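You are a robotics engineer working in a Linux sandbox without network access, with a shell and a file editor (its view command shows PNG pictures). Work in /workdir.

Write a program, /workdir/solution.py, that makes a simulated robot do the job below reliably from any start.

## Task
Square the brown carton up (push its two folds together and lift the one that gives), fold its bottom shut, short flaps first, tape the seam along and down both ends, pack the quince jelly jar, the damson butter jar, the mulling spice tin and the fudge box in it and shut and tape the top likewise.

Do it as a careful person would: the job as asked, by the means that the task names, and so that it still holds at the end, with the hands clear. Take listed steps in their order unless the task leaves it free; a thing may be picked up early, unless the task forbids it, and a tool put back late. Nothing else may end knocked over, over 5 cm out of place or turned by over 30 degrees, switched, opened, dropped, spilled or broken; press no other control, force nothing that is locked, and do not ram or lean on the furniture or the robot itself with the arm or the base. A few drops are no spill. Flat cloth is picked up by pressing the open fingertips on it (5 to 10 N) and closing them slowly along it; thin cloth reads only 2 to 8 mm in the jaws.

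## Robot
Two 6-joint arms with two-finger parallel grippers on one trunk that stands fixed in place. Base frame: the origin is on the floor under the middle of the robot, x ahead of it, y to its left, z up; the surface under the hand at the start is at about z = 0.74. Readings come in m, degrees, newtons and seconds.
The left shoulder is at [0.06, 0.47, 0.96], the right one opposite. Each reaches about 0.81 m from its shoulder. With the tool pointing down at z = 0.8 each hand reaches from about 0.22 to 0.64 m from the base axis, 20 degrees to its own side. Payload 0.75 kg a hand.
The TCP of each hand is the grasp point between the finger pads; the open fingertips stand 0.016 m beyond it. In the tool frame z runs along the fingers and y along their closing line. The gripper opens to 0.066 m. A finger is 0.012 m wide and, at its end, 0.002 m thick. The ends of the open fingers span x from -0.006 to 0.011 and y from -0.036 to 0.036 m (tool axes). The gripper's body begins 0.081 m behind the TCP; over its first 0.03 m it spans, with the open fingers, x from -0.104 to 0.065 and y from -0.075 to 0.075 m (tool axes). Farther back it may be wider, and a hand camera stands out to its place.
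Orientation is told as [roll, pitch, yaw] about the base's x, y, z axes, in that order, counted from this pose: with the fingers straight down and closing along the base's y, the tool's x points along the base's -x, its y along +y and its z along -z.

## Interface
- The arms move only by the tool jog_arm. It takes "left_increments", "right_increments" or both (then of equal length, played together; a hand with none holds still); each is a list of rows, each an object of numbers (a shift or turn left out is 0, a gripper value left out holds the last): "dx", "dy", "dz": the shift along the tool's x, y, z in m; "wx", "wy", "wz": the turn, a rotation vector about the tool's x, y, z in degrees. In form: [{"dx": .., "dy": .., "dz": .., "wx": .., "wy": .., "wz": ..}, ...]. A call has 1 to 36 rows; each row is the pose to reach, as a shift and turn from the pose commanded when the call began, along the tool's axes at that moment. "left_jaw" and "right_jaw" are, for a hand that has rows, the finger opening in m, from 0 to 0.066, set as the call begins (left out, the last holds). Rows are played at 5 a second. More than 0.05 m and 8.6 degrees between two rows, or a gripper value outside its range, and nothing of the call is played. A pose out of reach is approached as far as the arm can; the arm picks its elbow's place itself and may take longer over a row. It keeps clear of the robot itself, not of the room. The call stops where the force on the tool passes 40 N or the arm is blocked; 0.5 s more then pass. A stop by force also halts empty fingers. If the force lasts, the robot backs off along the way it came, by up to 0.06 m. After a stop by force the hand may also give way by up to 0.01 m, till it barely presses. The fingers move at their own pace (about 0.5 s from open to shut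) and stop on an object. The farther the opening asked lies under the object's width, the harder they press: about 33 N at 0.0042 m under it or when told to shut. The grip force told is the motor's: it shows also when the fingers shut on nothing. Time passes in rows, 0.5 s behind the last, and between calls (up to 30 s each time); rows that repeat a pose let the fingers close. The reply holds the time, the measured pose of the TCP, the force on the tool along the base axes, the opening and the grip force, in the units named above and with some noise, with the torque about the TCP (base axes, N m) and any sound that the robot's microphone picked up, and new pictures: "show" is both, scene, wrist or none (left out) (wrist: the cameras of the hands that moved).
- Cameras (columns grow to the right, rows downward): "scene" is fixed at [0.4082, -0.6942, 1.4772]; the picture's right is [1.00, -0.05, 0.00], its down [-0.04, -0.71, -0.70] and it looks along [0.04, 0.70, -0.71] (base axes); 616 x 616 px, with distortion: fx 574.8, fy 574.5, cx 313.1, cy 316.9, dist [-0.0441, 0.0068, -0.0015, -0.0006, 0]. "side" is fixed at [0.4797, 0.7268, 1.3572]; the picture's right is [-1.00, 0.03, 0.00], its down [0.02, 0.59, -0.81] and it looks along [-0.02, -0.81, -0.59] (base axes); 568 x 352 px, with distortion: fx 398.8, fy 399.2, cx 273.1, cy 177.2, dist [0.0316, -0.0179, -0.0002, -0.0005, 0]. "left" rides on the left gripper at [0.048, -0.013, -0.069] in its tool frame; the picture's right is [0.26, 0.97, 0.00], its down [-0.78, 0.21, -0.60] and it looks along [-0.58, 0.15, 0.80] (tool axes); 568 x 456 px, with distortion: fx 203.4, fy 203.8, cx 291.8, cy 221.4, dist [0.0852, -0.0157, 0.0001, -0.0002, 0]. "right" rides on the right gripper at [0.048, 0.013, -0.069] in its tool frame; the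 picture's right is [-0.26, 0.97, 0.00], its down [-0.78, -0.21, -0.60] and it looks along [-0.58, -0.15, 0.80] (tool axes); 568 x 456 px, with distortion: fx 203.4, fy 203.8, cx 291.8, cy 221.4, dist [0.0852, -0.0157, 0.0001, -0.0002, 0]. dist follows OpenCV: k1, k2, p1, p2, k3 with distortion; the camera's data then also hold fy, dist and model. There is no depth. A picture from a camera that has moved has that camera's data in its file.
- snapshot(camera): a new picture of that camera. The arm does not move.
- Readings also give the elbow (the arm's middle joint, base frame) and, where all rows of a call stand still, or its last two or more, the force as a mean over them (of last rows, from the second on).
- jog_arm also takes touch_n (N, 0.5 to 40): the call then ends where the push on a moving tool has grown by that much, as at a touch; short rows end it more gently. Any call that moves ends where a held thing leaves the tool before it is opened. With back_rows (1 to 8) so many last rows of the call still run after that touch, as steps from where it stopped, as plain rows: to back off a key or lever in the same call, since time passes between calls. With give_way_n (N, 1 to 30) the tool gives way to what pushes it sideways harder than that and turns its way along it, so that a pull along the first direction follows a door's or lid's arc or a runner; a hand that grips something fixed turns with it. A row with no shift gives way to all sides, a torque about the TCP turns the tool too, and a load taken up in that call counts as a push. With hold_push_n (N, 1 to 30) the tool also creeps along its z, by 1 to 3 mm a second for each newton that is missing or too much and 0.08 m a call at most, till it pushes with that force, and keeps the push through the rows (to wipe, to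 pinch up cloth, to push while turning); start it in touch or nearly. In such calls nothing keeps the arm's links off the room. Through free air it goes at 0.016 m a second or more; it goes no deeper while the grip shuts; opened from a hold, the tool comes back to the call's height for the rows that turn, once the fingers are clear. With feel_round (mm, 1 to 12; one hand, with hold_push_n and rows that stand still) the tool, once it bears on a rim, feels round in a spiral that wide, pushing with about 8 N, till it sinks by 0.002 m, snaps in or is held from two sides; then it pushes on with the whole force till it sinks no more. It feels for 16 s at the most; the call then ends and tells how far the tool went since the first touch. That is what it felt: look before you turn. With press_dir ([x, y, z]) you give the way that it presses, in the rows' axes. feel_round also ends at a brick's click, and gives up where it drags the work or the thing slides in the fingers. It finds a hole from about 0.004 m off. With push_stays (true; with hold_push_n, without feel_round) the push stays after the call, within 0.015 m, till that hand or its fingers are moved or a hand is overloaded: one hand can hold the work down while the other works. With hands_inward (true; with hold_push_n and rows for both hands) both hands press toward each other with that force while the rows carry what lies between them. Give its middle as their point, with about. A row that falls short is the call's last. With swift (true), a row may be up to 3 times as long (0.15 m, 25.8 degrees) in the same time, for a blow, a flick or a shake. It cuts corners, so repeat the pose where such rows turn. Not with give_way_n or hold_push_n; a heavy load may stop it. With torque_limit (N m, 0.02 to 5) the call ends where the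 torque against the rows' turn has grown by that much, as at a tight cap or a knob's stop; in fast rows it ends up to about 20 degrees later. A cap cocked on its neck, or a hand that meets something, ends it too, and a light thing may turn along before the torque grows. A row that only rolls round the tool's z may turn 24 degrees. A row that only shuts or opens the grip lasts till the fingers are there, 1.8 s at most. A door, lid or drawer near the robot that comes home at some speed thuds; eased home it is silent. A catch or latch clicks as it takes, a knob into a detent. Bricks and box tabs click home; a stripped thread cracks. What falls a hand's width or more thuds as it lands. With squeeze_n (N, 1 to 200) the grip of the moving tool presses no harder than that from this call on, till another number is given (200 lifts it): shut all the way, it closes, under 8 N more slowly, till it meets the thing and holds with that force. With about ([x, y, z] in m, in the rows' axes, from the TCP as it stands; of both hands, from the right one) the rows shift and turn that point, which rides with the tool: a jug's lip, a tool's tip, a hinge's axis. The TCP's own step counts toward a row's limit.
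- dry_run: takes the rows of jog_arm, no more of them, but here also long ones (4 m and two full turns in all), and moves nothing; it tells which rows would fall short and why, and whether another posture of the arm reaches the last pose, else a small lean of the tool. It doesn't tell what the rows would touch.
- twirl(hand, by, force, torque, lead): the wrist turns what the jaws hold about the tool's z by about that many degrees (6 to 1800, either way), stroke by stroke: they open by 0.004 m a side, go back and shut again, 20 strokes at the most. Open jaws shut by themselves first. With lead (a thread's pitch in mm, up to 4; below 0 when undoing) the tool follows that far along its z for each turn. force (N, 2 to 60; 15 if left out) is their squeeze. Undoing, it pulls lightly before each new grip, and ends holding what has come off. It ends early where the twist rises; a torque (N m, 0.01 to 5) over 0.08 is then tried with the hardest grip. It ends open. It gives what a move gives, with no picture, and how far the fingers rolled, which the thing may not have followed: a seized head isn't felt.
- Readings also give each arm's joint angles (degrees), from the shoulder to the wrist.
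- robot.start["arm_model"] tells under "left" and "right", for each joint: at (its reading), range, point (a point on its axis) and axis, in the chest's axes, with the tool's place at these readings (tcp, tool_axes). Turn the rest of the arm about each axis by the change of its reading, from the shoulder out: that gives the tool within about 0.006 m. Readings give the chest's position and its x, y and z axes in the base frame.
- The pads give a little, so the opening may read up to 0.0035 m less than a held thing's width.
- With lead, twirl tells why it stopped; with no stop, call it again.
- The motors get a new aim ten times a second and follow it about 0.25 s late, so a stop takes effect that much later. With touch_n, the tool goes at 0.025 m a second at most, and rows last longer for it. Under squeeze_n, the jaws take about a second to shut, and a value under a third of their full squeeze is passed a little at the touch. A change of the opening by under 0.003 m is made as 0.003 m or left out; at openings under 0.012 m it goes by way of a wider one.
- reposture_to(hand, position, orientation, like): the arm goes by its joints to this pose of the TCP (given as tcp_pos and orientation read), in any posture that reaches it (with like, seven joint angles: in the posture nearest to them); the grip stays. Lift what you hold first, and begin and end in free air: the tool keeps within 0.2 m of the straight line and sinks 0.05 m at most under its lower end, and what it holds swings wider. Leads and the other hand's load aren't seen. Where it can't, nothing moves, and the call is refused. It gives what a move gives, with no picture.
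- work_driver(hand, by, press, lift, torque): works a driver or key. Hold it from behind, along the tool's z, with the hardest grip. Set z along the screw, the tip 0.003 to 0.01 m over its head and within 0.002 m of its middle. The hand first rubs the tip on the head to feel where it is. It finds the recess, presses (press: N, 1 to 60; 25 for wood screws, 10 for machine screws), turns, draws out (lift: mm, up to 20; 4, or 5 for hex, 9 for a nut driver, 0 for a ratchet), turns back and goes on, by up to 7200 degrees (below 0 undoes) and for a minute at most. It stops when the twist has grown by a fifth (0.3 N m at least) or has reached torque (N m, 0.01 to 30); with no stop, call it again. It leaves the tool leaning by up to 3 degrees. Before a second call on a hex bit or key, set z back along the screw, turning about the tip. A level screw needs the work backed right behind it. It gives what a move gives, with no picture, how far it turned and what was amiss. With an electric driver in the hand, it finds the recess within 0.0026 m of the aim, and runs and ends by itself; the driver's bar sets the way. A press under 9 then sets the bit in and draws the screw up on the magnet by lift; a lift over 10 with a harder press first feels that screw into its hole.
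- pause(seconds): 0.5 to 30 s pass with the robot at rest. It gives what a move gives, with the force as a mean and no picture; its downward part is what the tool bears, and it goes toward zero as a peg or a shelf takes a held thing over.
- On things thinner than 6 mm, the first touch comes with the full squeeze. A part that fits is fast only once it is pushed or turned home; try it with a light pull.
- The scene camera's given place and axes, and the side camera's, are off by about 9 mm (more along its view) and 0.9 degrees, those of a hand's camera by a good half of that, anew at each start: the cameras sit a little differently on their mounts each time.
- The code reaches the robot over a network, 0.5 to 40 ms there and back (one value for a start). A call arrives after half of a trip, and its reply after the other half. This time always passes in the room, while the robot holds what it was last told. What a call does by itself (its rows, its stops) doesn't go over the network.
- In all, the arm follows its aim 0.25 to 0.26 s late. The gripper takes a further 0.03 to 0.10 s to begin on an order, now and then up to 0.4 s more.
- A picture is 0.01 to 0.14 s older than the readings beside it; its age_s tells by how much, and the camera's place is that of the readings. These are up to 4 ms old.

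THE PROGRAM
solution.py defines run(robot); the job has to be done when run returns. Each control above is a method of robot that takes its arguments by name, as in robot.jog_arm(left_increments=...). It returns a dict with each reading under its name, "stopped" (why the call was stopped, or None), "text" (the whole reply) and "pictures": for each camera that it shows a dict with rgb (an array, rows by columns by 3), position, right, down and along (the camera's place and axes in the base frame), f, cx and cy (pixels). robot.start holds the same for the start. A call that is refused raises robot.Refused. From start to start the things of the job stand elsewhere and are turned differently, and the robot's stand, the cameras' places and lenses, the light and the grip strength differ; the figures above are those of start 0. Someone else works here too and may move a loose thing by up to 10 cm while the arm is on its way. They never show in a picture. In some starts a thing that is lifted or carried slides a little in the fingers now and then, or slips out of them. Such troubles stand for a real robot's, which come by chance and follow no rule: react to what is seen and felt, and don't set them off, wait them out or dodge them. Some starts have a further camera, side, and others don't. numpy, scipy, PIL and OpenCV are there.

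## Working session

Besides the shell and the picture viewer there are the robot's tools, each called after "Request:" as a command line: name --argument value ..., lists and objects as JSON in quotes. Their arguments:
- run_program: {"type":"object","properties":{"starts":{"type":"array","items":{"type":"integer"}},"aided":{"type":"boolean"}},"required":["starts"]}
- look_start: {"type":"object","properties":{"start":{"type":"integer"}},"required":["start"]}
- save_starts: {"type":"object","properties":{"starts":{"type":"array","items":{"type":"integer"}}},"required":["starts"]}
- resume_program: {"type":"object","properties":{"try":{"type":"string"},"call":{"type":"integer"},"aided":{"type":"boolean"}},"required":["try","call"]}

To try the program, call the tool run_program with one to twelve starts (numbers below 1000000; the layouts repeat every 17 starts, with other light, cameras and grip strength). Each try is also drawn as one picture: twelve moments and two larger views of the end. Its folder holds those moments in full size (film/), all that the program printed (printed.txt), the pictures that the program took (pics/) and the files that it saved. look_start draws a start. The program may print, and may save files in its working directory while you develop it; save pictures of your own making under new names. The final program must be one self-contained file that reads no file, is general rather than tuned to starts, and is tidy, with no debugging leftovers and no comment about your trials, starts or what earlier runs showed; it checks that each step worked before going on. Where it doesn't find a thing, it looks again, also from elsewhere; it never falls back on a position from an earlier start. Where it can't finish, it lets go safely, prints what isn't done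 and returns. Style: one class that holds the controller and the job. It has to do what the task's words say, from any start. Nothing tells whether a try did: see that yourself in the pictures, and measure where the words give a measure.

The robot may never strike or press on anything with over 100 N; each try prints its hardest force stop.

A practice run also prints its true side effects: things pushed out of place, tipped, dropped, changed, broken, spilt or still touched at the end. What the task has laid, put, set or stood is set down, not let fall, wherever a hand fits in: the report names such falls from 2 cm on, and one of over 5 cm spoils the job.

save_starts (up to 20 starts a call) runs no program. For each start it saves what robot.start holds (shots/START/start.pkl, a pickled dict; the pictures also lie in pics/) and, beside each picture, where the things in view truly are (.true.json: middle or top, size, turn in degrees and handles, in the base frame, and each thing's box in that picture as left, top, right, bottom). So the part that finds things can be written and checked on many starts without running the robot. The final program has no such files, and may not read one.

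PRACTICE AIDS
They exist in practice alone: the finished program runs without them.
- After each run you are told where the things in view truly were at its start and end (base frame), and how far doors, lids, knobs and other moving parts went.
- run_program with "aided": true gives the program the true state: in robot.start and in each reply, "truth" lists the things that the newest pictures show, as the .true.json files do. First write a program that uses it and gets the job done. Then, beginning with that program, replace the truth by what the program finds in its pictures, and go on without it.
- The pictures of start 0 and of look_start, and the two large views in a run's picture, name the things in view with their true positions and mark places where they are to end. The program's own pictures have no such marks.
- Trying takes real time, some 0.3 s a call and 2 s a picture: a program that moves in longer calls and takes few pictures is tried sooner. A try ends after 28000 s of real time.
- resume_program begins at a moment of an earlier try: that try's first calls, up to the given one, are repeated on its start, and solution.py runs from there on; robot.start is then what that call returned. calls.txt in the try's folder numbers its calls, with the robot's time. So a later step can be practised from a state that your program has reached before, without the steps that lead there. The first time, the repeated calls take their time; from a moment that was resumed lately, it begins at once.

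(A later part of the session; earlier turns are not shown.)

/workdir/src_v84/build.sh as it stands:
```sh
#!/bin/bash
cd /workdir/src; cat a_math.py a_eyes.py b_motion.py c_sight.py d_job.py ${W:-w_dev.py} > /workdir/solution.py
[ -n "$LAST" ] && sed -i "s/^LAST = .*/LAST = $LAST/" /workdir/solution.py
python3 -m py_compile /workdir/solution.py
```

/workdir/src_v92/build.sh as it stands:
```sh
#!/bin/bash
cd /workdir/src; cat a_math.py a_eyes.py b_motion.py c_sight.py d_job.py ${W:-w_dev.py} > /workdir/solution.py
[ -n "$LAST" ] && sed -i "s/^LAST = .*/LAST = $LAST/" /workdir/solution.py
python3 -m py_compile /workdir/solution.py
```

```bash
cd /workdir; sed -n 743,971p src/d_job.py
```

```text
    def shift_sideways(self, least, most):
        """Pushes the upright carton left, or hooks it right, with the right hand's open fingers at its right wall."""
        if least <= self.centre[1] <= most:
            return
        pushing = self.centre[1] < least
        way_in = (((0.1, 0.02, 35), (0.075, -0.02, 30), (0.012, -0.045, 27)) if pushing
                  else ((-0.03, 0.06, 70), (-0.03, -0.022, 75)))
        self.move(right=[self.clamp('right', *pose, 0) for pose in way_in], right_jaw=OPEN)
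        self.turn, self.centre = 0, vec(self.centre[0], least + 0.008 if pushing else most - 0.008)
        self.move(right=self.clamp('right', 0 if pushing else -0.004, *way_in[-1][1:], 0), step=0.014)
        self.move(right=[self.clamp('right', *pose, 0) for pose in way_in[::-1] + ((0.1, 0.12, 45),)])
        self.find_carton(shear=1)

    def nearest_goods(self):
        return min(place[1] for place, _ in self.goods.values())

    def finger_room(self, name, azimuth, offset):
        """The least gap between the other goods and the open fingers, which widen toward the hand, or its camera."""
        gaps, place = [0.02], self.goods[name][0]
        for other in self.goods.keys() - {name}:
            rise = GOODS[other] - GOODS[name] + GRIP_DEPTH[name] + self.drop_at(place)
            along, across = (self.goods[other][0] - place) @ rot_z(azimuth)[:2, :2] - (offset, 0)
            parts = [np.abs((along + 0.2 * rise, across)) - vec(0.007, 0.036) - rise * vec(0.34, 0.466)]
            if rise > 0.055:
                parts.append(np.abs((along + 0.06, across + 0.013)) - vec(0.015, 0.022))
            gaps += [np.linalg.norm(np.maximum(beyond, 0)) - 0.0255 for beyond in parts]
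        return min(gaps)

    def toward(self, name):
        return np.degrees(np.arctan2(*(self.goods[name][0] - SHOULDER['left'][:2])[::-1]))

    def choose_grasp(self, name):
        """The fingers' azimuth, and their offset along it: a box that stands close to others is taken off centre."""
        toward, yaw = self.toward(name), self.goods[name][1]
        sides = np.arange(90, 450, 90 if 'tin' in name else 180)
        turns = [turn for turn in (yaw - toward + sides) % 360 - 180 if abs(turn) < 150]
        options = product(turns if name in YAWS else range(-60, 61, 15),
                          (-0.022, -0.012, 0.0, 0.01, 0.02, 0.028) if name == 'fudge box' else (0.0,))

        def worth(option):
            turn, offset = option
            room = self.finger_room(name, toward + turn, offset)
            failed = any(cos(toward + turn - azimuth) > 0.9 and offset == other for azimuth, other in self.tried)
            return room + 3 * min(room - 0.006, 0) - 0.00015 * abs(turn) - 0.7 * abs(offset) - 0.015 * failed

        turn, offset = max(options, key=worth)
        return toward + turn, offset

    def grasp_pose(self, name, tilt, height):
        """The hand at a height over its grip; it leans outward as far as the arm needs to reach there."""
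        azimuth, offset = self.grasp
        place = self.goods[name][0]
        point = vec(*place, BOARD - self.drop_at(place) + GOODS[name] - GRIP_DEPTH[name] + height)
        point += offset * rot_z(azimuth)[:, 0]
        for outward in np.arange(0, 15 + 100 * height):
            axes = lean(self.toward(name), outward, aim(azimuth, tilt))
            if np.linalg.norm(point - WRIST_TO_TIP * axes[:, 2] - SHOULDER['left']) < WRIST_REACH:
                break
        return point, axes

    def hover(self, name, tilt):
        self.shift_sideways(-1, self.goods[name][0][1] - 0.21)
        self.grasp = self.choose_grasp(name)
        self.move(left=self.grasp_pose(name, tilt, 0.13), left_jaw=OPEN, swing=True)

    def pick(self, name, tilt):
        """Comes down over the thing with a look at each height, and feels its way for the last of it."""
        self.hover(name, tilt)
        self.look_twice(lambda: self.see_good(name), name)
        self.hover(name, tilt)
        self.tried.append(self.grasp)
        for height in (0.06, 0.034):
            self.move(left=self.grasp_pose(name, tilt, height))
            self.keep_in_sight(name)
        self.move(left=self.grasp_pose(name, tilt, 0.018), step=0.008)
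        if self.feel({'left': vec(0, 0, -0.003)}, 6):
            raise RuntimeError(f'the fingers do not get round the {name}')
        self.take('left', name, 0.028, 0.06, hold=4, squeeze_n=12 if 'box' in name else 200)
        self.tried.clear()
        self.move(left=self.grasp_pose(name, tilt, 0.2 - GOODS[name]))

    def place(self, name, a, b, azimuth, tilt, tip):
        def pose(a, b, lift):
            axes = lean(self.turn, tip * np.clip((0.14 - lift) / 0.05, 0, 1), aim(self.turn + azimuth, tilt))
            height = FLOOR - self.rim + GOODS[name] - GRIP_DEPTH[name] + 0.026 * sin(tip) + lift
            return self.at(a, b, height), lean(self.turn - 90, np.interp(lift, (0.02, 0.1), (0, 10)), axes)

        b += max(0, -0.012 - self.grasp[1])  # keeps a box that is held off centre clear of the right wall
        lane = SHOULDER['left'][1] - np.sqrt(0.595 ** 2 - (self.centre[0] - 0.06) ** 2)
        self.shift_sideways(lane - 0.008, lane + 0.012)
        self.check_held(name)
        self.move(left=[pose(0, 0.2, 0.185), pose(0, 0.14, 0.185)], swing=True)
        self.find_carton(shift=0.005, turn=2, shear=1)
        way = [pose(a * 0.3, 0.055, 0.165), pose(a * 0.6, b * 0.4 + 0.01, 0.105), pose(a, b, 0.05)]
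        self.move(left=way, step=0.02)
        self.move(left=pose(a, b, 0.004), step=0.012)
        self.check_held(name)
        if self.lag('left')[2] > 0.017:
            raise RuntimeError(f'the {name} does not go down to the floor of the carton')
        self.release('left', 0.063)
        self.move(left=way[::-1])
        self.look_twice(lambda: self.see_packed(name, a, b + self.grasp[1]), name)
        del self.goods[name]
        self.move(left=pose(0, 0.14, 0.185))
        self.find_carton(shift=0.005, turn=2, shear=1)

    def stand_jar_up(self, name):
        """Lays a fallen jar in the middle of the board, takes it again aslant and rolls the wrist till it stands."""
        def pose(axes, height):
            return vec(*self.board, BOARD + height) + TCP_TO_TIP * axes[:, 2], axes

        def put(axes, height):
            self.move(left=pose(axes, height + 0.1), swing=True)
            self.move(left=pose(axes, height + 0.014), step=0.015)
            self.check_held(fallen)
            self.feel({'left': vec(0, 0, -0.004)}, 8)
            self.release('left', OPEN)

        fallen = FALLEN[name]
        self.shift_sideways(-1, min(self.board[1], self.goods[fallen][0][1]) - 0.26)
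        self.pick(fallen, 6)
        lid_ahead = sin(self.grasp[0] - self.goods[fallen][1]) > 0
        before, after = (aim(-90, 50), aim(-90, 40, 180))[::-1 if lid_ahead else 1]
        put(aim(90 if lid_ahead else -90, 6), 0.027)
        self.goods[fallen] = self.board, 0.0
        self.move(left=pose(before, 0.028))
        self.take('left', fallen, 0.036, 0.06, hold=4)
        self.move(left=pose(before, 0.12))
        put(after, 0.036)
        self.goods[name] = self.goods.pop(fallen)
        self.move(left=[(pose(after, 0.045)[0] - 0.06 * after[:, 2], after), pose(after, 0.2)])

    def check_held(self, name):
        if self.held['left'] != name or self.width('left') < 0.028:
            self.held['left'] = None
            raise RuntimeError(f'the {name} slipped out of the fingers')

    def pack(self, name, a, b, azimuth, tilt, tip=0.0):
        """Sets a thing down at a, b, the fingers tilted toward an azimuth and tipped toward the far wall."""
        def pick_and_place():
            if name in JARS and FALLEN[name] in self.goods:
                for other in JARS & self.goods.keys():
                    self.pack(other, *PACKING[other])
                self.stand_jar_up(name)
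            for shape in {name, FALLEN[name]} & self.goods.keys():
                if not self.held['left']:
                    self.pick(shape, tilt)
                self.place(shape, a, b, azimuth, tilt, tip)

        self.retry(pick_and_place, self.look_over_goods, 5)

    def look_over_goods(self):
        """Takes the left hand off; if it is empty, it finds the goods afresh from three places further back."""
        if self.held['left'] in [FALLEN[jar] for jar in JARS]:
            self.set_down('left')
        self.back_off('left')
        if self.goods and not self.held['left']:
            views = []
            for shift, tilt in (((-0.13, -0.04), 18), ((-0.08, 0.04), 18), ((-0.1, 0.0), 0)):
                self.move(left=(vec(*self.middle_of_goods() + shift, 1.02), aim(0, tilt)), swing=True)
                views += self.shoot('left')
            views += self.shoot('scene', 'side')
            for name, fallen in FALLEN.items():
                if name in self.goods or fallen in self.goods:
                    self.see_lie(views, name)
            self.update_goods(views, 0.5)

    def after_tow(self, way):
        """The carton's centre and turn after its far right corner has been pulled along a straight way."""
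        corner, turn = vec(0.106, -0.071, 0), self.turn
        for _ in range(10):
            turn += np.degrees(np.cross(rot_z(turn) @ corner, way / 10)[2] / 0.023)
        return (self.at(*corner) + way - rot_z(turn) @ corner)[:2], turn

    def miss_of_top_place(self, place):
        (centre, turn), (best_centre, best_turn) = place, self.top_place
        return np.linalg.norm(np.r_[(centre - best_centre) / vec(0.01, 0.02), (turn - best_turn) / 3])

    def slide_to_top_place(self):
        """Tows the carton by its far right corner to where its top can be taped; it turns as it trails."""
        def corner(inset, h):
            return self.at(0.102 - inset, inset - 0.068, h), aim(self.turn + 20, 18, -20)

        if self.miss_of_top_place((self.centre, self.turn)) < 3:
            return
        self.move(right=corner(0.025, 0.09), right_jaw=0.0, left=(self.at(-0.03, 0.22, 0.18), aim(-70, 35)), swing=True)
        self.find_carton(shift=0.005, turn=2, shear=1)
        self.move(right=[corner(0.02, 0.04), corner(0.015, -0.025), corner(0, -0.025)])
        self.centre, self.turn = min((self.after_tow(vec(x, y, 0)) for x in np.arange(-0.04, 0.08, 0.005)
                                      for y in np.arange(-0.2, -0.015, 0.005)), key=self.miss_of_top_place)
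        self.move(right=corner(-0.004, -0.025), step=0.012)
        self.move(right=[corner(0.015, -0.025), corner(0.025, 0.1)])
        self.find_carton(shift=0.015, turn=8, shear=1)

    def steps(self):
        def patient(step):
            return partial(self.retry, step, self.stand_back)

        taping = [('fetch the tape gun', self.fetch_gun), ('tape the seam', self.lay_tape),
                  ('put the gun back', self.put_gun_back), ('check the tape', self.check_tape)]
        packing = [(f'pack the {name}', partial(self.pack, name, *place)) for name, place in PACKING.items()]
        return [('find the things', self.survey), ('square the carton up', self.square_up),
                ('stand it bottom up', self.stand_up), ('fold the bottom shut', self.shut_flaps), *taping,
                ('turn it over', patient(self.turn_over)), ('spread the top flaps', patient(self.spread_flaps)),
                *packing, ('slide the carton', patient(self.slide_to_top_place)),
                ('fold the top shut', self.shut_flaps), *taping]

    def set_down(self, hand):
        """Puts down what a hand holds: the gun and the goods where they came from, the carton where it is."""
        name = self.held[hand]
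        if name == 'tape gun':
            if self.gun_lifted and abs(self.roller()[1]) < 0.1:
                self.lift_gun()
            self.lay_gun_down()
        elif name in GOODS:
            self.back_off(hand)
            self.move(**{hand: raised(self.taken_at[hand], 0.16)}, swing=True)
            self.move(**{hand: raised(self.taken_at[hand], 0.002)}, step=0.015)
        elif name == 'carton':
            self.feel({hand: vec(0, 0, -0.008)}, 20)
        self.held[hand] = None

    def let_go(self):
        for hand in HANDS[::-1]:
            try:
                self.set_down(hand)
                self.back_off(hand)
            except RuntimeError as trouble:
                print(f'The {hand} hand is not clear, as {trouble}.')
```

```bash
cd /workdir; grep -n "def " src/c_sight.py; diff src_v92/c_sight.py src/c_sight.py; diff src_v92/a_eyes.py src/a_eyes.py; diff src_v92/a_math.py src/a_math.py;  diff src_v92/b_motion.py src/b_motion.py
```

```text
4:    def init_sight(self):
13:    def view_of(self, name, picture):
19:    def shoot(self, *names):
23:    def camera(self, view, state=None):
30:    def believe(self, state, doubt):
38:    def calibrate_mount(self, views):
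45:        def pixels(error):
60:    def plates(self, state):
72:    def telling_pieces(self, state):
79:    def measure(self, views, state, root, wide):
112:    def scan_flaps(self, views, state):
133:    def fit_carton(self, views, state, doubt):
157:    def expectation(self, spread, still=False):
169:    def fit_one_by_one(self, views, state, doubt):
179:    def expect(self, side, angle, doubt):
182:    def see_carton(self, shift=0.012, turn=5, shear=2.5, views=None, still=False, search=False):
184:        def attempt(fit, widen, centre):
208:    def arms_known(self, views):
211:    def look_twice(self, see, name):
224:    def find_carton(self, **spread):
227:    def locate(self, views, name, near, reach, yaws, cell, drop=0.0):
248:    def drop_at(self, place):
252:    def refine(self, views, name, place, yaw):
258:    def match_goods(self, views, names, near, reach):
260:        def worth(choice):
271:    def see_goods(self, views):
277:    def middle_of_goods(self):
280:    def update_goods(self, views, least):
286:    def see_lie(self, views, name):
296:    def see_good(self, name):
304:    def keep_in_sight(self, name):
311:    def see_packed(self, name, a, b):
317:    def tape_tint(self, view, places):
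325:    def see_gun(self, near, reach):
333:    def see_gun_in_hand(self):
341:        def cost(z):
351:        def search(start, size):
11c11
<         self.goods, self.gun, self.gun_seat = {}, None, GUN_SEAT
---
>         self.goods, self.board, self.gun, self.gun_seat = {}, None, None, GUN_SEAT
227c227
<     def locate(self, views, name, near, reach, yaws, cell):
---
>     def locate(self, views, name, near, reach, yaws, cell, drop=0.0):
234c234
<                 rgb, known = plan_view(view, self.camera(view), vec(*near, height), (half + size) * cell, cell)
---
>                 rgb, known = plan_view(view, self.camera(view), vec(*near, height - drop), (half + size) * cell, cell)
247a248,251
>     def drop_at(self, place):
>         """How much lower than on the board a good stands, if it has come down on the table beside it."""
>         return (BOARD - TABLE) * (np.linalg.norm(place - self.board) > 0.115)
> 
251c255,256
<         return self.locate([view for view in views if view['name'] in HANDS], name, place, 0.012, yaws, 0.001)[0]
---
>         drop = self.drop_at(place) if name in GOODS else 0.0
>         return self.locate([view for view in views if view['name'] in HANDS], name, place, 0.012, yaws, 0.001, drop)[0]
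254c259
<         """Finds the goods together, as each takes a place of its own."""
---
>         """Finds the goods together, as each takes a place of its own outside the carton."""
256c261,262
<             gaps = pdist(np.array([place for _, place, _ in choice]))
---
>             places = np.array([place for _, place, _ in choice])
>             gaps, inside = pdist(places), np.all(np.abs(places - self.centre) < (0.13, 0.1), axis=1)
258,260c264,266
<                       for name, (_, place, _) in zip(names, choice)]
<             odd_gaps = 9 * np.sum(gaps < 0.045) + 0.15 * np.sum(gaps > 0.17)
<             return sum(score for score, _, _ in choice) + 0.25 * sum(stayed) - odd_gaps
---
>                       for name, place in zip(names, places)]
>             oddness = 9 * np.sum(gaps < 0.045) + 9 * np.sum(inside) + 0.15 * np.sum(gaps > 0.17)
>             return sum(score for score, _, _ in choice) + 0.25 * sum(stayed) - oddness
280,281c286,287
<     def see_jar(self, views, name):
<         """Finds out whether a jar that is left to pack stands or has fallen over, and renames it if need be."""
---
>     def see_lie(self, views, name):
>         """Finds out whether a thing that is left to pack stands or has fallen over, and renames it if need be."""
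283c289
<         others = [other for other in self.goods if other not in shapes]
---
>         others, lead = [other for other in self.goods if other not in shapes], 0.12 if 'box' in name else -0.2
285c291
<                     key=lambda match: sum(score for score, _, _ in match.values()) - 0.2 * (name in match))
---
>                     key=lambda match: sum(score for score, _, _ in match.values()) + lead * (name in match))
306,308c312,315
<         """Whether the left hand sees the thing's top at its place in the carton."""
<         found = self.locate(self.shoot('left'), name, self.at(a, b, 0)[:2], 0.026, YAWS.get(name, [0.0]), 0.002)
<         return found[0][0] > 0.7
---
>         """Whether the left hand sees the thing at its place in the carton; a fallen one may have righted itself."""
>         views, place = self.shoot('left'), self.at(a, b, 0)[:2]
>         return any(self.locate(views, shape, place, 0.026, YAWS.get(shape, [0.0]), 0.002)[0][0] > 0.7
>                    for shape in {name, name.removeprefix('fallen ')})
72c72
<     robot = ((red < grey) & (saturation < 0.3) & (saturation > -0.7)) | (red < 24)
---
>     robot = ((red < grey) & (saturation < 0.3) & (saturation > (-0.7 if fixed else -0.45))) | (red < 24)
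216a217
>             'green': 2 * above((green - np.maximum(red, blue)) / (green + 10), 0.07, 0.08),
251a253,255
>           'fallen fudge box': [(BOARD + 0.048, oblong(-0.018, 0.018, 0.0385), 'blue')],
>           'fallen spice tin': [(BOARD + 0.047, oblong(-0.021, 0.021, 0.022), 'green'),
>                                (BOARD + 0.05, oblong(-0.02, 0.02, 0.01), 'white')],
35,39c35
< # Goods: their heights, the depth of the grip, and the place and way of the hand in the carton
< FALLEN = {'quince jar': 'fallen quince jar', 'damson jar': 'fallen damson jar'}
< GOODS = {'fudge box': 0.036, 'spice tin': 0.05, **dict.fromkeys(FALLEN, 0.072), **dict.fromkeys(FALLEN.values(), 0.054)}
< GRIP_DEPTH = {'fudge box': 0.014, 'spice tin': 0.014, **dict.fromkeys(FALLEN, 0.018),
<               **dict.fromkeys(FALLEN.values(), 0.043)}
---
> # Goods: the place and way of the hand in the carton; their heights and the depth of the grip, standing and fallen
41a38,41
> JARS = {'quince jar', 'damson jar'}
> FALLEN = {name: 'fallen ' + name for name in PACKING}
> GOODS = dict(zip([*PACKING, *FALLEN.values()], (0.036, 0.05, 0.072, 0.072, 0.052, 0.052, 0.054, 0.054)))
> GRIP_DEPTH = dict(zip(GOODS, (0.014, 0.014, 0.018, 0.018, 0.03, 0.041, 0.043, 0.043)))
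15c15
<         self.taken_at, self.grasp = dict(self.goal), None
---
>         self.taken_at, self.grasp, self.tried = dict(self.goal), None, []
```

```bash
cd /workdir; for s in 423 425; do echo "## $s"; awk 'index($0,"=== 9")==1{p=1} p' runs/097_start$s/out.txt | grep -E "tip |lie#|RETRY|===|thud|sound|blocked|stop" | cut -c1-170 | head -32; done; grep -n -i "thud\|crack\|shatter" runs/097_start423/calls.txt runs/097_start425/calls.txt | head
```

```text
## 423
=== 9 pack the fudge box call=249 t=293.9 W=512
--- tip fudge box call=249
   lie#42  fud[566 348]ERR[-3 -2]-3 y84 1.74  fal[522 336]ERR[-47 -14]-87 y0 0.85 TRUE [0.569, 0.35, 0.766] 0 87.0 [0.748, 0.784]
   lie#42  spi[538 260]ERR[-4 -2] y0 1.63  fal[550 348]ERR[ 8 86]7 y84 0.99 TRUE [0.542, 0.262, 0.773] 0 77.0 [0.748, 0.798]
   lie#42  qui[440 272]ERR[-2  1] y0 1.41  fal[572 352]ERR[130  81]-7 y264 1.01 TRUE [0.442, 0.271, 0.784] 0 91.0 [0.748, 0.82]
   lie#42  dam[446 358]ERR[-4 -2] y0 1.84  fal[572 352]ERR[122  -8]-7 y264 1.03 TRUE [0.45, 0.36, 0.784] 0 91.0 [0.748, 0.82]
--- tip fudge box call=280
   lie#49  fud[623 238]ERR[-12   0]0 y36 1.29  fal[609 238]ERR[-26   0]0 y216 0.81 TRUE [0.635, 0.238, 0.758] 0 36.0 [0.74, 0.776]
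   lie#49  spi[539 262]ERR[-3  0] y0 1.70  fal[609 246]ERR[ 67 -16]-41 y36 0.69 TRUE [0.542, 0.262, 0.773] 0 77.0 [0.748, 0.798]
   lie#49  qui[439 272]ERR[-3  1] y0 1.47  fal[619 242]ERR[177 -29]41 y132 0.96 TRUE [0.442, 0.271, 0.784] 0 91.0 [0.748, 0.82]
   lie#49  dam[447 358]ERR[-3 -2] y0 1.85  fal[619 242]ERR[ 169 -118]41 y132 0.96 TRUE [0.45, 0.36, 0.784] 0 91.0 [0.748, 0.82]
   RETRY the left arm was blocked
   lie#56  fud[624 238]ERR[-11   0]0 y36 1.52  fal[610 238]ERR[-25   0]0 y216 0.88 TRUE [0.635, 0.238, 0.758] 0 36.0 [0.74, 0.776]
   lie#56  spi[540 262]ERR[-2  0] y0 1.65  fal[610 244]ERR[ 68 -18]-41 y36 0.93 TRUE [0.542, 0.262, 0.773] 0 77.0 [0.748, 0.798]
   lie#56  qui[440 272]ERR[-2  1] y0 1.57  fal[632 238]ERR[190 -33]-55 y36 1.04 TRUE [0.442, 0.271, 0.784] 0 91.0 [0.748, 0.82]
   lie#56  dam[448 358]ERR[-2 -2] y0 1.85  fal[632 238]ERR[ 182 -122]-55 y36 1.05 TRUE [0.45, 0.36, 0.784] 0 91.0 [0.748, 0.82]
   RETRY the left arm was blocked
   lie#62  fud[624 238]ERR[-11   0]0 y36 1.55  fal[610 240]ERR[-25   2]0 y216 0.91 TRUE [0.635, 0.238, 0.758] 0 36.0 [0.74, 0.776]
   lie#62  spi[540 262]ERR[-2  0] y0 1.63  fal[610 244]ERR[ 68 -18]-41 y36 0.94 TRUE [0.542, 0.262, 0.773] 0 77.0 [0.748, 0.798]
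   lie#62  qui[440 272]ERR[-2  1] y0 1.47  fal[632 238]ERR[190 -33]-55 y36 1.02 TRUE [0.442, 0.271, 0.784] 0 91.0 [0.748, 0.82]
   lie#62  dam[448 358]ERR[-2 -2] y0 1.85  fal[632 238]ERR[ 182 -122]-55 y36 1.03 TRUE [0.45, 0.36, 0.784] 0 91.0 [0.748, 0.82]
   RETRY the left arm was blocked
   lie#68  fud[623 238]ERR[-12   0]0 y36 1.53  fal[609 240]ERR[-26   2]0 y216 0.88 TRUE [0.635, 0.238, 0.758] 0 36.0 [0.74, 0.776]
   lie#68  spi[539 262]ERR[-3  0] y0 1.64  fal[609 244]ERR[ 67 -18]-41 y36 0.93 TRUE [0.542, 0.262, 0.773] 0 77.0 [0.748, 0.798]
   lie#68  qui[439 272]ERR[-3  1] y0 1.51  fal[633 238]ERR[191 -33]-55 y36 1.04 TRUE [0.442, 0.271, 0.784] 0 91.0 [0.748, 0.82]
   lie#68  dam[447 358]ERR[-3 -2] y0 1.86  fal[633 238]ERR[ 183 -122]-55 y36 1.05 TRUE [0.45, 0.36, 0.784] 0 91.0 [0.748, 0.82]
=== 10 pack the spice tin call=413 t=486.9 W=794
--- tip spice tin call=413
   lie#82  spi[447 269]ERR[-83 -11] y0 1.04  fal[523 279]ERR[-7 -1]-1 y168 0.86 TRUE [0.53, 0.28, 0.774] 90 -11.0 [0.746, 0.802]
   lie#82  qui[439 272]ERR[-3  1] y0 1.43  fal[531 246]ERR[ 89 -25]77 y348 0.71 TRUE [0.442, 0.271, 0.784] 0 91.0 [0.748, 0.82]
   lie#82  dam[447 358]ERR[-3 -2] y0 1.83  fal[455 360]ERR[5 0]41 y312 0.66 TRUE [0.45, 0.36, 0.784] 0 91.0 [0.748, 0.82]
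=== 11 pack the quince jar call=477 t=555.7 W=881
## 425
=== 9 pack the fudge box call=262 t=329.7 W=563
--- tip fudge box call=262
   lie#45  fud[527 195]ERR[0 0]5 y144 1.63  fal[521 197]ERR[-6  2]-7 y132 0.85 TRUE [0.527, 0.195, 0.766] 0 -41.0 [0.748, 0.784]
   lie#45  spi[517 319]ERR[1 1] y0 1.56  fal[519 195]ERR[   3 -123]64 y144 0.97 TRUE [0.516, 0.318, 0.773] 0 -100.0 [0.748, 0.798]
   lie#45  qui[617 315]ERR[1 0] y0 1.37  fal[531 207]ERR[ -85 -108]-46 y48 0.97 TRUE [0.616, 0.315, 0.784] 0 -86.0 [0.748, 0.82]
   lie#45  dam[613 225]ERR[-1  0] y0 1.70  fal[531 207]ERR[-83 -18]-46 y48 0.98 TRUE [0.614, 0.225, 0.784] 0 -86.0 [0.748, 0.82]
--- tip fudge box call=293
   lie#52  fud[511 205]ERR[-2  0]0 y0 1.73  fal[501 209]ERR[-12   4]0 y0 0.87 TRUE [0.513, 0.205, 0.766] 0 0.0 [0.748, 0.784]
   lie#52  spi[517 319]ERR[1 1] y0 1.53  fal[507 201]ERR[  -9 -117]-80 y0 1.05 TRUE [0.516, 0.318, 0.773] 0 -100.0 [0.748, 0.798]
   lie#52  qui[615 315]ERR[-1  0] y0 1.36  fal[503 215]ERR[-113 -100]-10 y84 0.97 TRUE [0.616, 0.315, 0.784] 0 -86.0 [0.748, 0.82]
   lie#52  dam[613 225]ERR[-1  0] y0 1.70  fal[503 215]ERR[-111  -10]-10 y84 0.98 TRUE [0.614, 0.225, 0.784] 0 -86.0 [0.748, 0.82]
=== 10 pack the spice tin call=366 t=465.1 W=748
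--- tip spice tin call=366
   RETRY the spice tin is no longer under the hand
   lie#66  spi[513 259]ERR[0 1] y0 1.43  fal[511 259]ERR[-2  1]67 y324 0.56 TRUE [0.513, 0.258, 0.773] 0 -103.0 [0.748, 0.798]
   lie#66  qui[615 315]ERR[-1  0] y0 1.38  fal[617 221]ERR[  1 -94]-22 y72 0.70 TRUE [0.616, 0.315, 0.784] 0 -86.0 [0.748, 0.82]
   lie#66  dam[613 225]ERR[-1  0] y0 1.61  fal[509 261]ERR[-105   36]-22 y72 0.63 TRUE [0.614, 0.225, 0.784] 0 -86.0 [0.748, 0.82]
--- tip spice tin call=385
   lie#73  spi[551 168]ERR[-3 -7] y0 1.31  fal[547 180]ERR[-7  5]-87 y24 0.70 TRUE [0.554, 0.175, 0.771] 14 -69.0 [0.738, 0.803]
   lie#73  qui[615 314]ERR[-1 -1] y0 1.34  fal[553 174]ERR[ -63 -141]-46 y48 0.80 TRUE [0.616, 0.315, 0.784] 0 -86.0 [0.748, 0.82]
   lie#73  dam[613 226]ERR[-1  1] y0 1.64  fal[551 174]ERR[-63 -51]-46 y48 0.68 TRUE [0.614, 0.225, 0.784] 0 -86.0 [0.748, 0.82]
=== 11 pack the quince jar call=463 t=558.4 W=866
--- tip quince jar call=463
   lie#88  qui[613 224]ERR[ 80 -70] y0 0.85  fal[535 296]ERR[2 2]3 y120 1.23 TRUE [0.533, 0.294, 0.775] 90 -63.0 [0.738, 0.811]
   lie#88  dam[613 224]ERR[-1 -1] y0 1.44  fal[537 294]ERR[-77  69]26 y120 0.92 TRUE [0.614, 0.225, 0.784] 0 -86.0 [0.748, 0.82]
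--- tip damson jar call=494
   lie#95  qui[488 275]ERR[-45 -19] y0 0.75  fal[536 295]ERR[3 1]3 y120 1.14 TRUE [0.533, 0.294, 0.775] 90 -63.0 [0.738, 0.811]
   lie#95  dam[548 215]ERR[-3  7] y0 0.95  fal[554 207]ERR[ 3 -1]-2 y96 1.21 TRUE [0.551, 0.208, 0.775] 90 -82.0 [0.737, 0.813]
   RETRY the fallen quince jar is not in the jaws
   lie#113  qui[427  83] y0 0.56  fal[415  75] y0 0.62 TRUE None None None None
   RETRY the fallen quince jar is not to be seen
   lie#120  qui[351 -75] y0 0.51  fal[257 -63] y84 0.55 TRUE None None None None
```

```bash
cd /workdir/src; W=z_final.py bash build.sh; python3 unused.py; wc -l ../solution.py; cp ../solution.py ../dev/final_v97.py; rm -rf ../src_v97; cp -r ../src ../src_v97; grep -n "open(\|truth\|pickle\|imwrite" ../solution.py; grep -c "^class " ../solution.py; tail -40 ../solution.py
```

```text
method __init__
func run
1986 lines; over 130: 0 over 120: 0 120
1986 ../solution.py
1
                ('fold the top shut', self.shut_flaps), *taping]

    def set_down(self, hand):
        """Puts down what a hand holds: the gun and the goods where they came from, the carton where it is."""
        name = self.held[hand]
        if name == 'tape gun':
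            if self.gun_lifted and abs(self.roller()[1]) < 0.1:
                self.lift_gun()
            self.lay_gun_down()
        elif name in GOODS:
            self.back_off(hand)
            self.move(**{hand: raised(self.taken_at[hand], 0.16)}, swing=True)
            self.move(**{hand: raised(self.taken_at[hand], 0.002)}, step=0.015)
        elif name == 'carton':
            self.feel({hand: vec(0, 0, -0.008)}, 20)
        self.held[hand] = None

    def let_go(self):
        for hand in HANDS[::-1]:
            try:
                self.set_down(hand)
                self.back_off(hand)
            except RuntimeError as trouble:
                print(f'The {hand} hand is not clear, as {trouble}.')

    def work(self):
        steps = self.steps()
        for number, (name, step) in enumerate(steps):
            try:
                step()
            except Exception as trouble:
                print(f'Could not {name}, as {trouble}.')
                print('Not done:', ', '.join(name for name, _ in steps[number:]))
                self.let_go()
                return
        print('The carton is packed, shut and taped.')


def run(robot):
    CartonPacker(robot).work()
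```

Request:
run_program --starts '[548,549,550,551,552,553,554,555,556,557,558,559]'

```text
start 548: the program ran to its end; ended at 607 s after 513 calls; force stops 0; side effects: none; picture: runs/098_start548/film.png
truly, at the start (base frame, m): brown carton middle [0.37, -0.04, 0.742], turned -90.0 degrees; quince jelly jar middle [0.446, 0.358, 0.784], turned -79.0 degrees; brown carton inside top [0.325, -0.04, 0.818], turned -90.0 degrees; damson butter jar middle [0.453, 0.268, 0.784], turned -79.0 degrees; mulling spice tin middle [0.347, 0.35, 0.773], turned -93.0 degrees; fudge box middle [0.354, 0.26, 0.766], turned -82.0 degrees; brown carton left wall middle [0.37, -0.005, 0.748], turned to 2.0 degrees (shut 90.0, open 0.0); brown carton left bottom flap middle [0.285, -0.005, 0.748], turned to 0.0 degrees (shut 90.0, open 0.0); brown carton front bottom flap middle [0.281, -0.04, 0.742], turned to 0.0 degrees (shut 90.0, open 0.0); brown carton left top flap middle [0.455, -0.005, 0.748], turned to 0.0 degrees (shut 90.0, open 0.0); brown carton front top flap middle [0.459, -0.04, 0.742], turned to 0.0 degrees (shut 90.0, open 0.0); brown carton back wall middle [0.37, -0.19, 0.751], turned to 178.0 degrees (shut 90.0, open 0.0); brown carton back bottom flap middle [0.281, -0.19, 0.751], turned to 0.0 degrees (shut 90.0, open 0.0); brown carton back top flap middle [0.459, -0.19, 0.751], turned to 0.0 degrees (shut 90.0, open 0.0); preserves board middle [0.4, 0.309, 0.744], turned -85.0 degrees; carton leaflet middle [0.696, -0.008, 0.873], turned -107.0 degrees
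truly, at the end (base frame, m): brown carton middle [0.345, -0.219, 0.792], turned 147.0 degrees; red tape gun middle [0.443, -0.456, 0.769], turned 18.0 degrees; brown carton right top flap middle [0.325, -0.113, 0.839], turned to 90.0 degrees (shut 90.0, open 0.0); brown carton left top flap middle [0.447, -0.195, 0.839], turned to 90.0 degrees (shut 90.0, open 0.0); brown carton right wall middle [0.293, -0.092, 0.792], turned to 88.7 degrees (shut 90.0, open 0.0); brown carton left wall middle [0.48, -0.215, 0.792], turned to 88.7 degrees (shut 90.0, open 0.0); brown carton back top flap middle [0.406, -0.12, 0.843], turned to 90.3 degrees (shut 90.0, open 0.0); brown carton front top flap middle [0.366, -0.187, 0.843], turned to 90.3 degrees (shut 90.0, open 0.0); brown carton back wall middle [0.427, -0.088, 0.792], turned to 91.3 degrees (shut 90.0, open 0.0); preserves board middle [0.4, 0.309, 0.744], turned -85.0 degrees; carton leaflet middle [0.696, -0.008, 0.873], turned -107.0 degrees
truly, parts that move: brown carton left wall turns from 90 (shut) to 0 (open) degrees: 2 at the start, 2 to 135 on the way, 88.7 at the end; brown carton left bottom flap turns from 90 (shut) to 0 (open) degrees: 0 at the start, 0 to 103.5 on the way, 89.7 at the end; brown carton front bottom flap turns from 90 (shut) to 0 (open) degrees: 0 at the start, -4.8 to 90.3 on the way, 90 at the end; brown carton left top flap turns from 90 (shut) to 0 (open) degrees: 0 at the start, -1.9 to 103.7 on the way, 90 at the end; brown carton front top flap turns from 90 (shut) to 0 (open) degrees: 0 at the start, -112.6 to 90.3 on the way, 90.3 at the end; brown carton back wall turns from 90 (shut) to 0 (open) degrees: 178 at the start, 45 to 178 on the way, 91.3 at the end; brown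 carton back bottom flap turns from 90 (shut) to 0 (open) degrees: 0 at the start, -1.5 to 90.3 on the way, 90 at the end; brown carton back top flap turns from 90 (shut) to 0 (open) degrees: 0 at the start, -107.2 to 90.3 on the way, 90.3 at the end
The carton is packed, shut and taped.

start 549: the program ran to its end; ended at 639 s after 546 calls; force stops 0; side effects: none; picture: runs/098_start549/film.png
truly, at the start (base frame, m): brown carton middle [0.42, -0.14, 0.742], turned -90.0 degrees; quince jelly jar middle [0.538, 0.287, 0.784], turned -96.0 degrees; brown carton inside top [0.375, -0.14, 0.818], turned -90.0 degrees; damson butter jar middle [0.519, 0.199, 0.784], turned -96.0 degrees; mulling spice tin middle [0.44, 0.308, 0.773], turned -110.0 degrees; fudge box middle [0.422, 0.22, 0.766], turned -99.0 degrees; brown carton left wall middle [0.42, -0.105, 0.748], turned to 2.0 degrees (shut 90.0, open 0.0); brown carton left bottom flap middle [0.335, -0.105, 0.748], turned to 0.0 degrees (shut 90.0, open 0.0); brown carton front bottom flap middle [0.331, -0.14, 0.742], turned to 0.0 degrees (shut 90.0, open 0.0); brown carton back wall middle [0.42, -0.29, 0.751], turned to 178.0 degrees (shut 90.0, open 0.0); brown carton back bottom flap middle [0.331, -0.29, 0.751], turned to 0.0 degrees (shut 90.0, open 0.0); brown carton left top flap middle [0.505, -0.105, 0.748], turned to 0.0 degrees (shut 90.0, open 0.0); brown carton front top flap middle [0.509, -0.14, 0.742], turned to 0.0 degrees (shut 90.0, open 0.0); preserves board middle [0.48, 0.254, 0.744], turned -102.0 degrees; brown carton back top flap middle [0.509, -0.29, 0.751], turned to 0.0 degrees (shut 90.0, open 0.0); brown carton right top flap middle [0.505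, -0.325, 0.744], turned to -0.0 degrees (shut 90.0, open 0.0)
truly, at the end (base frame, m): brown carton middle [0.334, -0.223, 0.792], turned 149.0 degrees; red tape gun middle [0.462, -0.512, 0.769], turned 4.0 degrees; brown carton left top flap middle [0.435, -0.195, 0.839], turned to 90.0 degrees (shut 90.0, open 0.0); brown carton right top flap middle [0.31, -0.117, 0.839], turned to 90.0 degrees (shut 90.0, open 0.0); brown carton left wall middle [0.468, -0.215, 0.792], turned to 88.9 degrees (shut 90.0, open 0.0); brown carton right wall middle [0.278, -0.098, 0.792], turned to 88.9 degrees (shut 90.0, open 0.0); brown carton front top flap middle [0.354, -0.19, 0.844], turned to 89.3 degrees (shut 90.0, open 0.0); brown carton back top flap middle [0.392, -0.123, 0.843], turned to 90.3 degrees (shut 90.0, open 0.0); brown carton back wall middle [0.412, -0.09, 0.792], turned to 91.1 degrees (shut 90.0, open 0.0); preserves board middle [0.48, 0.254, 0.744], turned -102.0 degrees; carton leaflet middle [0.747, -0.111, 0.873], turned -108.0 degrees
truly, parts that move: brown carton left wall turns from 90 (shut) to 0 (open) degrees: 2 at the start, 2 to 135 on the way, 88.9 at the end; brown carton left bottom flap turns from 90 (shut) to 0 (open) degrees: 0 at the start, 0 to 103.5 on the way, 89.7 at the end; brown carton front bottom flap turns from 90 (shut) to 0 (open) degrees: 0 at the start, -7.2 to 90.3 on the way, 89.6 at the end; brown carton back wall turns from 90 (shut) to 0 (open) degrees: 178 at the start, 45 to 178 on the way, 91.1 at the end; brown carton back bottom flap turns from 90 (shut) to 0 (open) degrees: 0 at the start, -1.5 to 90.3 on the way, 90 at the end; brown carton left top flap turns from 90 (shut) to 0 (open) degrees: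 0 at the start, -2.4 to 101.5 on the way, 90 at the end; brown carton front top flap turns from 90 (shut) to 0 (open) degrees: 0 at the start, -113.1 to 90.3 on the way, 89.3 at the end; brown carton back top flap turns from 90 (shut) to 0 (open) degrees: 0 at the start, -105.6 to 90.3 on the way, 90.3 at the end
The carton is packed, shut and taped.

start 550: the program ran to its end; ended at 621 s after 549 calls; force stops 0; side effects: none; picture: runs/098_start550/film.png
truly, at the start (base frame, m): brown carton middle [0.37, -0.14, 0.742], turned -90.0 degrees; quince jelly jar middle [0.354, 0.187, 0.784], turned -173.0 degrees; brown carton inside top [0.325, -0.14, 0.818], turned -90.0 degrees; damson butter jar middle [0.264, 0.185, 0.784], turned -173.0 degrees; mulling spice tin middle [0.352, 0.287, 0.773], turned 173.0 degrees; fudge box middle [0.262, 0.285, 0.766], turned -176.0 degrees; brown carton left wall middle [0.37, -0.105, 0.748], turned to 2.0 degrees (shut 90.0, open 0.0); brown carton left bottom flap middle [0.285, -0.105, 0.748], turned to 0.0 degrees (shut 90.0, open 0.0); brown carton front bottom flap middle [0.281, -0.14, 0.742], turned to 0.0 degrees (shut 90.0, open 0.0); brown carton left top flap middle [0.455, -0.105, 0.748], turned to 0.0 degrees (shut 90.0, open 0.0); brown carton front top flap middle [0.459, -0.14, 0.742], turned to 0.0 degrees (shut 90.0, open 0.0); brown carton back wall middle [0.37, -0.29, 0.751], turned to 178.0 degrees (shut 90.0, open 0.0); brown carton back bottom flap middle [0.281, -0.29, 0.751], turned to 0.0 degrees (shut 90.0, open 0.0); brown carton back top flap middle [0.459, -0.29, 0.751], turned to 0.0 degrees (shut 90.0, open 0.0); brown carton right wall middle [0.37,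 -0.325, 0.744], turned to 2.0 degrees (shut 90.0, open 0.0); brown carton right bottom flap middle [0.285, -0.325, 0.744], turned to -0.0 degrees (shut 90.0, open 0.0)
truly, at the end (base frame, m): brown carton middle [0.346, -0.209, 0.792], turned 147.0 degrees; brown carton right top flap middle [0.325, -0.103, 0.839], turned to 90.0 degrees (shut 90.0, open 0.0); brown carton left top flap middle [0.448, -0.184, 0.839], turned to 90.0 degrees (shut 90.0, open 0.0); preserves board middle [0.308, 0.236, 0.744], turned -179.0 degrees; red tape gun middle [0.477, -0.562, 0.769], turned -24.0 degrees; brown carton right wall middle [0.292, -0.083, 0.792], turned to 88.6 degrees (shut 90.0, open 0.0); brown carton back top flap middle [0.406, -0.11, 0.843], turned to 90.3 degrees (shut 90.0, open 0.0); brown carton left wall middle [0.48, -0.204, 0.792], turned to 88.6 degrees (shut 90.0, open 0.0); brown carton front top flap middle [0.367, -0.177, 0.843], turned to 90.3 degrees (shut 90.0, open 0.0); brown carton back wall middle [0.427, -0.078, 0.792], turned to 91.4 degrees (shut 90.0, open 0.0); carton leaflet middle [0.7, -0.109, 0.873], turned -77.0 degrees
truly, parts that move: brown carton left wall turns from 90 (shut) to 0 (open) degrees: 2 at the start, 2 to 135 on the way, 88.6 at the end; brown carton left bottom flap turns from 90 (shut) to 0 (open) degrees: 0 at the start, 0 to 106.6 on the way, 89.7 at the end; brown carton front bottom flap turns from 90 (shut) to 0 (open) degrees: 0 at the start, -5.6 to 90.3 on the way, 89.4 at the end; brown carton left top flap turns from 90 (shut) to 0 (open) degrees: 0 at the start, -1.8 to 100.7 on the way, 90 at the end; brown carton front top flap turns from 90 (shut) to 0 (open) degrees: 0 at the start,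 -113.5 to 90.3 on the way, 90.3 at the end; brown carton back wall turns from 90 (shut) to 0 (open) degrees: 178 at the start, 45 to 178 on the way, 91.4 at the end; brown carton back bottom flap turns from 90 (shut) to 0 (open) degrees: 0 at the start, -1.5 to 90.3 on the way, 90 at the end; brown carton back top flap turns from 90 (shut) to 0 (open) degrees: 0 at the start, -104.1 to 90.3 on the way, 90.3 at the end
The carton is packed, shut and taped.

start 551: the program ran to its end; ended at 600 s after 525 calls; force stops 0; side effects: none; picture: runs/098_start551/film.png
truly, at the start (base frame, m): brown carton middle [0.47, -0.09, 0.742], turned -90.0 degrees; quince jelly jar middle [0.573, 0.348, 0.784], turned -101.0 degrees; brown carton inside top [0.425, -0.09, 0.818], turned -90.0 degrees; damson butter jar middle [0.547, 0.262, 0.784], turned -101.0 degrees; mulling spice tin middle [0.477, 0.377, 0.773], turned -115.0 degrees; fudge box middle [0.452, 0.29, 0.766], turned -104.0 degrees; brown carton left bottom flap middle [0.385, -0.055, 0.748], turned to 0.0 degrees (shut 90.0, open 0.0); brown carton front bottom flap middle [0.381, -0.09, 0.742], turned to 0.0 degrees (shut 90.0, open 0.0); brown carton left wall middle [0.47, -0.055, 0.748], turned to 2.0 degrees (shut 90.0, open 0.0); brown carton back bottom flap middle [0.381, -0.24, 0.751], turned to 0.0 degrees (shut 90.0, open 0.0); preserves board middle [0.512, 0.319, 0.744], turned -107.0 degrees; brown carton back wall middle [0.47, -0.24, 0.751], turned to 178.0 degrees (shut 90.0, open 0.0); brown carton left top flap middle [0.555, -0.055, 0.748], turned to 0.0 degrees (shut 90.0, open 0.0); brown carton right bottom flap middle [0.385, -0.275, 0.744], turned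 to -0.0 degrees (shut 90.0, open 0.0); brown carton front top flap middle [0.559, -0.09, 0.742], turned to 0.0 degrees (shut 90.0, open 0.0); brown carton right wall middle [0.47, -0.275, 0.744], turned to 2.0 degrees (shut 90.0, open 0.0)
truly, at the end (base frame, m): brown carton middle [0.352, -0.185, 0.792], turned 146.0 degrees; red tape gun middle [0.511, -0.445, 0.769], turned -11.0 degrees; brown carton right top flap middle [0.333, -0.079, 0.839], turned to 90.0 degrees (shut 90.0, open 0.0); brown carton left top flap middle [0.455, -0.162, 0.839], turned to 90.0 degrees (shut 90.0, open 0.0); brown carton right wall middle [0.301, -0.058, 0.792], turned to 89.3 degrees (shut 90.0, open 0.0); brown carton left wall middle [0.487, -0.182, 0.792], turned to 89.3 degrees (shut 90.0, open 0.0); brown carton back top flap middle [0.415, -0.088, 0.843], turned to 90.3 degrees (shut 90.0, open 0.0); brown carton front top flap middle [0.373, -0.153, 0.843], turned to 90.3 degrees (shut 90.0, open 0.0); brown carton back wall middle [0.436, -0.056, 0.792], turned to 90.7 degrees (shut 90.0, open 0.0); brown carton front bottom flap middle [0.373, -0.153, 0.742], turned to 90.0 degrees (shut 90.0, open 0.0); preserves board middle [0.512, 0.319, 0.744], turned -107.0 degrees
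truly, parts that move: brown carton left bottom flap turns from 90 (shut) to 0 (open) degrees: 0 at the start, 0 to 104 on the way, 89.7 at the end; brown carton front bottom flap turns from 90 (shut) to 0 (open) degrees: 0 at the start, -5.3 to 90.3 on the way, 90 at the end; brown carton left wall turns from 90 (shut) to 0 (open) degrees: 2 at the start, 2 to 135 on the way, 89.3 at the end; brown carton back bottom flap turns from 90 (shut) to 0 (open) degrees: 0 at the start, -1.5 to 90.3 on the way, 90 at the end; brown carton back wall turns from 90 (shut) to 0 (open) degrees: 178 at the start, 45 to 178 on the way, 90.7 at the end; brown carton left top flap turns from 90 (shut) to 0 (open) degrees: 0 at the start, -1.8 to 101.2 on the way, 90 at the end; brown carton right bottom flap turns from 90 (shut) to 0 (open) degrees: -0 at the start, -0 to 106.2 on the way, 89.7 at the end; brown carton front top flap turns from 90 (shut) to 0 (open) degrees: 0 at the start, -110.1 to 90.3 on the way, 90.3 at the end
The carton is packed, shut and taped.

start 552: the program ran to its end; ended at 655 s after 545 calls; force stops 0; side effects: none; picture: runs/098_start552/film.png
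truly, at the start (base frame, m): brown carton middle [0.42, -0.14, 0.742], turned -90.0 degrees; quince jelly jar middle [0.514, 0.244, 0.784], turned -85.0 degrees; brown carton inside top [0.375, -0.14, 0.818], turned -90.0 degrees; damson butter jar middle [0.512, 0.154, 0.784], turned -85.0 degrees; mulling spice tin middle [0.414, 0.246, 0.773], turned -99.0 degrees; fudge box middle [0.412, 0.156, 0.766], turned -88.0 degrees; preserves board middle [0.463, 0.2, 0.744], turned -91.0 degrees; brown carton left bottom flap middle [0.335, -0.105, 0.748], turned to 0.0 degrees (shut 90.0, open 0.0); brown carton front bottom flap middle [0.331, -0.14, 0.742], turned to 0.0 degrees (shut 90.0, open 0.0); brown carton left wall middle [0.42, -0.105, 0.748], turned to 2.0 degrees (shut 90.0, open 0.0); brown carton back bottom flap middle [0.331, -0.29, 0.751], turned to 0.0 degrees (shut 90.0, open 0.0); brown carton back wall middle [0.42, -0.29, 0.751], turned to 178.0 degrees (shut 90.0, open 0.0); brown carton left top flap middle [0.505, -0.105, 0.748], turned to 0.0 degrees (shut 90.0, open 0.0); brown carton right bottom flap middle [0.335, -0.325, 0.744], turned to -0.0 degrees (shut 90.0, open 0.0); brown carton front top flap middle [0.509, -0.14, 0.742], turned to 0.0 degrees (shut 90.0, open 0.0); brown carton right wall middle [0.42, -0.325, 0.744], turned to 2.0 degrees (shut 90.0, open 0.0)
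truly, at the end (base frame, m): brown carton middle [0.342, -0.21, 0.792], turned 147.0 degrees; brown carton right top flap middle [0.321, -0.105, 0.839], turned to 90.0 degrees (shut 90.0, open 0.0); brown carton left top flap middle [0.445, -0.186, 0.839], turned to 90.0 degrees (shut 90.0, open 0.0); brown carton right wall middle [0.289, -0.085, 0.792], turned to 89.3 degrees (shut 90.0, open 0.0); brown carton left wall middle [0.477, -0.206, 0.792], turned to 89.3 degrees (shut 90.0, open 0.0); brown carton back top flap middle [0.403, -0.113, 0.843], turned to 90.3 degrees (shut 90.0, open 0.0); red tape gun middle [0.508, -0.58, 0.769], turned -7.0 degrees; brown carton front top flap middle [0.363, -0.178, 0.843], turned to 90.2 degrees (shut 90.0, open 0.0); preserves board middle [0.463, 0.2, 0.744], turned -91.0 degrees; brown carton back wall middle [0.424, -0.08, 0.792], turned to 90.7 degrees (shut 90.0, open 0.0); carton leaflet middle [0.764, -0.188, 0.873], turned -90.0 degrees
truly, parts that move: brown carton left bottom flap turns from 90 (shut) to 0 (open) degrees: 0 at the start, 0 to 104.5 on the way, 89.7 at the end; brown carton front bottom flap turns from 90 (shut) to 0 (open) degrees: 0 at the start, -5.4 to 90.3 on the way, 89.7 at the end; brown carton left wall turns from 90 (shut) to 0 (open) degrees: 2 at the start, 2 to 135 on the way, 89.3 at the end; brown carton back bottom flap turns from 90 (shut) to 0 (open) degrees: 0 at the start, -1.5 to 90.3 on the way, 89.9 at the end; brown carton back wall turns from 90 (shut) to 0 (open) degrees: 178 at the start, 45 to 178 on the way, 90.7 at the end; brown carton left top flap turns from 90 (shut) to 0 (open) degrees: 0 at the start, -2 to 103.5 on the way, 90 at the end; brown carton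 right bottom flap turns from 90 (shut) to 0 (open) degrees: -0 at the start, -0 to 109.5 on the way, 89.7 at the end; brown carton front top flap turns from 90 (shut) to 0 (open) degrees: 0 at the start, -113.9 to 90.3 on the way, 90.2 at the end
The carton is packed, shut and taped.

start 553: the program ran to its end; ended at 660 s after 549 calls; force stops 0; side effects: none; picture: runs/098_start553/film.png
truly, at the start (base frame, m): brown carton middle [0.37, -0.19, 0.742], turned -90.0 degrees; quince jelly jar middle [0.327, 0.146, 0.784], turned 99.0 degrees; brown carton inside top [0.325, -0.19, 0.818], turned -90.0 degrees; damson butter jar middle [0.322, 0.236, 0.784], turned 99.0 degrees; mulling spice tin middle [0.427, 0.152, 0.773], turned 85.0 degrees; fudge box middle [0.422, 0.242, 0.766], turned 96.0 degrees; preserves board middle [0.375, 0.194, 0.744], turned 93.0 degrees; brown carton left bottom flap middle [0.285, -0.155, 0.748], turned to 0.0 degrees (shut 90.0, open 0.0); brown carton left wall middle [0.37, -0.155, 0.748], turned to 2.0 degrees (shut 90.0, open 0.0); brown carton front bottom flap middle [0.281, -0.19, 0.742], turned to 0.0 degrees (shut 90.0, open 0.0); brown carton left top flap middle [0.455, -0.155, 0.748], turned to 0.0 degrees (shut 90.0, open 0.0); brown carton front top flap middle [0.459, -0.19, 0.742], turned to 0.0 degrees (shut 90.0, open 0.0); brown carton back bottom flap middle [0.281, -0.34, 0.751], turned to 0.0 degrees (shut 90.0, open 0.0); brown carton back wall middle [0.37, -0.34, 0.751], turned to 178.0 degrees (shut 90.0, open 0.0); brown carton back top flap middle [0.459, -0.34, 0.751], turned to 0.0 degrees (shut 90.0, open 0.0)
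truly, at the end (base frame, m): brown carton middle [0.349, -0.209, 0.792], turned 145.0 degrees; preserves board middle [0.375, 0.194, 0.744], turned 93.0 degrees; brown carton left top flap middle [0.453, -0.188, 0.839], turned to 90.0 degrees (shut 90.0, open 0.0); brown carton right top flap middle [0.332, -0.104, 0.839], turned to 90.0 degrees (shut 90.0, open 0.0); brown carton left wall middle [0.484, -0.21, 0.792], turned to 89.7 degrees (shut 90.0, open 0.0); brown carton right wall middle [0.301, -0.082, 0.792], turned to 89.7 degrees (shut 90.0, open 0.0); brown carton front top flap middle [0.37, -0.178, 0.843], turned to 90.3 degrees (shut 90.0, open 0.0); brown carton back top flap middle [0.414, -0.114, 0.843], turned to 90.3 degrees (shut 90.0, open 0.0); red tape gun middle [0.43, -0.626, 0.769], turned 17.0 degrees; brown carton back wall middle [0.436, -0.083, 0.792], turned to 90.3 degrees (shut 90.0, open 0.0); carton leaflet middle [0.71, -0.264, 0.873], turned -80.0 degrees
truly, parts that move: brown carton left bottom flap turns from 90 (shut) to 0 (open) degrees: 0 at the start, 0 to 107.2 on the way, 89.7 at the end; brown carton left wall turns from 90 (shut) to 0 (open) degrees: 2 at the start, 2 to 135 on the way, 89.7 at the end; brown carton front bottom flap turns from 90 (shut) to 0 (open) degrees: 0 at the start, -5.4 to 90.3 on the way, 90 at the end; brown carton left top flap turns from 90 (shut) to 0 (open) degrees: 0 at the start, -2.2 to 101.7 on the way, 90 at the end; brown carton front top flap turns from 90 (shut) to 0 (open) degrees: 0 at the start, -113 to 90.3 on the way, 90.3 at the end; brown carton back bottom flap turns from 90 (shut) to 0 (open) degrees: 0 at the start, -1.5 to 90.3 on the way, 90 at the end; brown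 carton back wall turns from 90 (shut) to 0 (open) degrees: 178 at the start, 45 to 178 on the way, 90.3 at the end; brown carton back top flap turns from 90 (shut) to 0 (open) degrees: 0 at the start, -108.7 to 90.3 on the way, 90.3 at the end
The carton is packed, shut and taped.

start 554: the program ran to its end; ended at 715 s after 593 calls; force stops 0; side effects: none; picture: runs/098_start554/film.png
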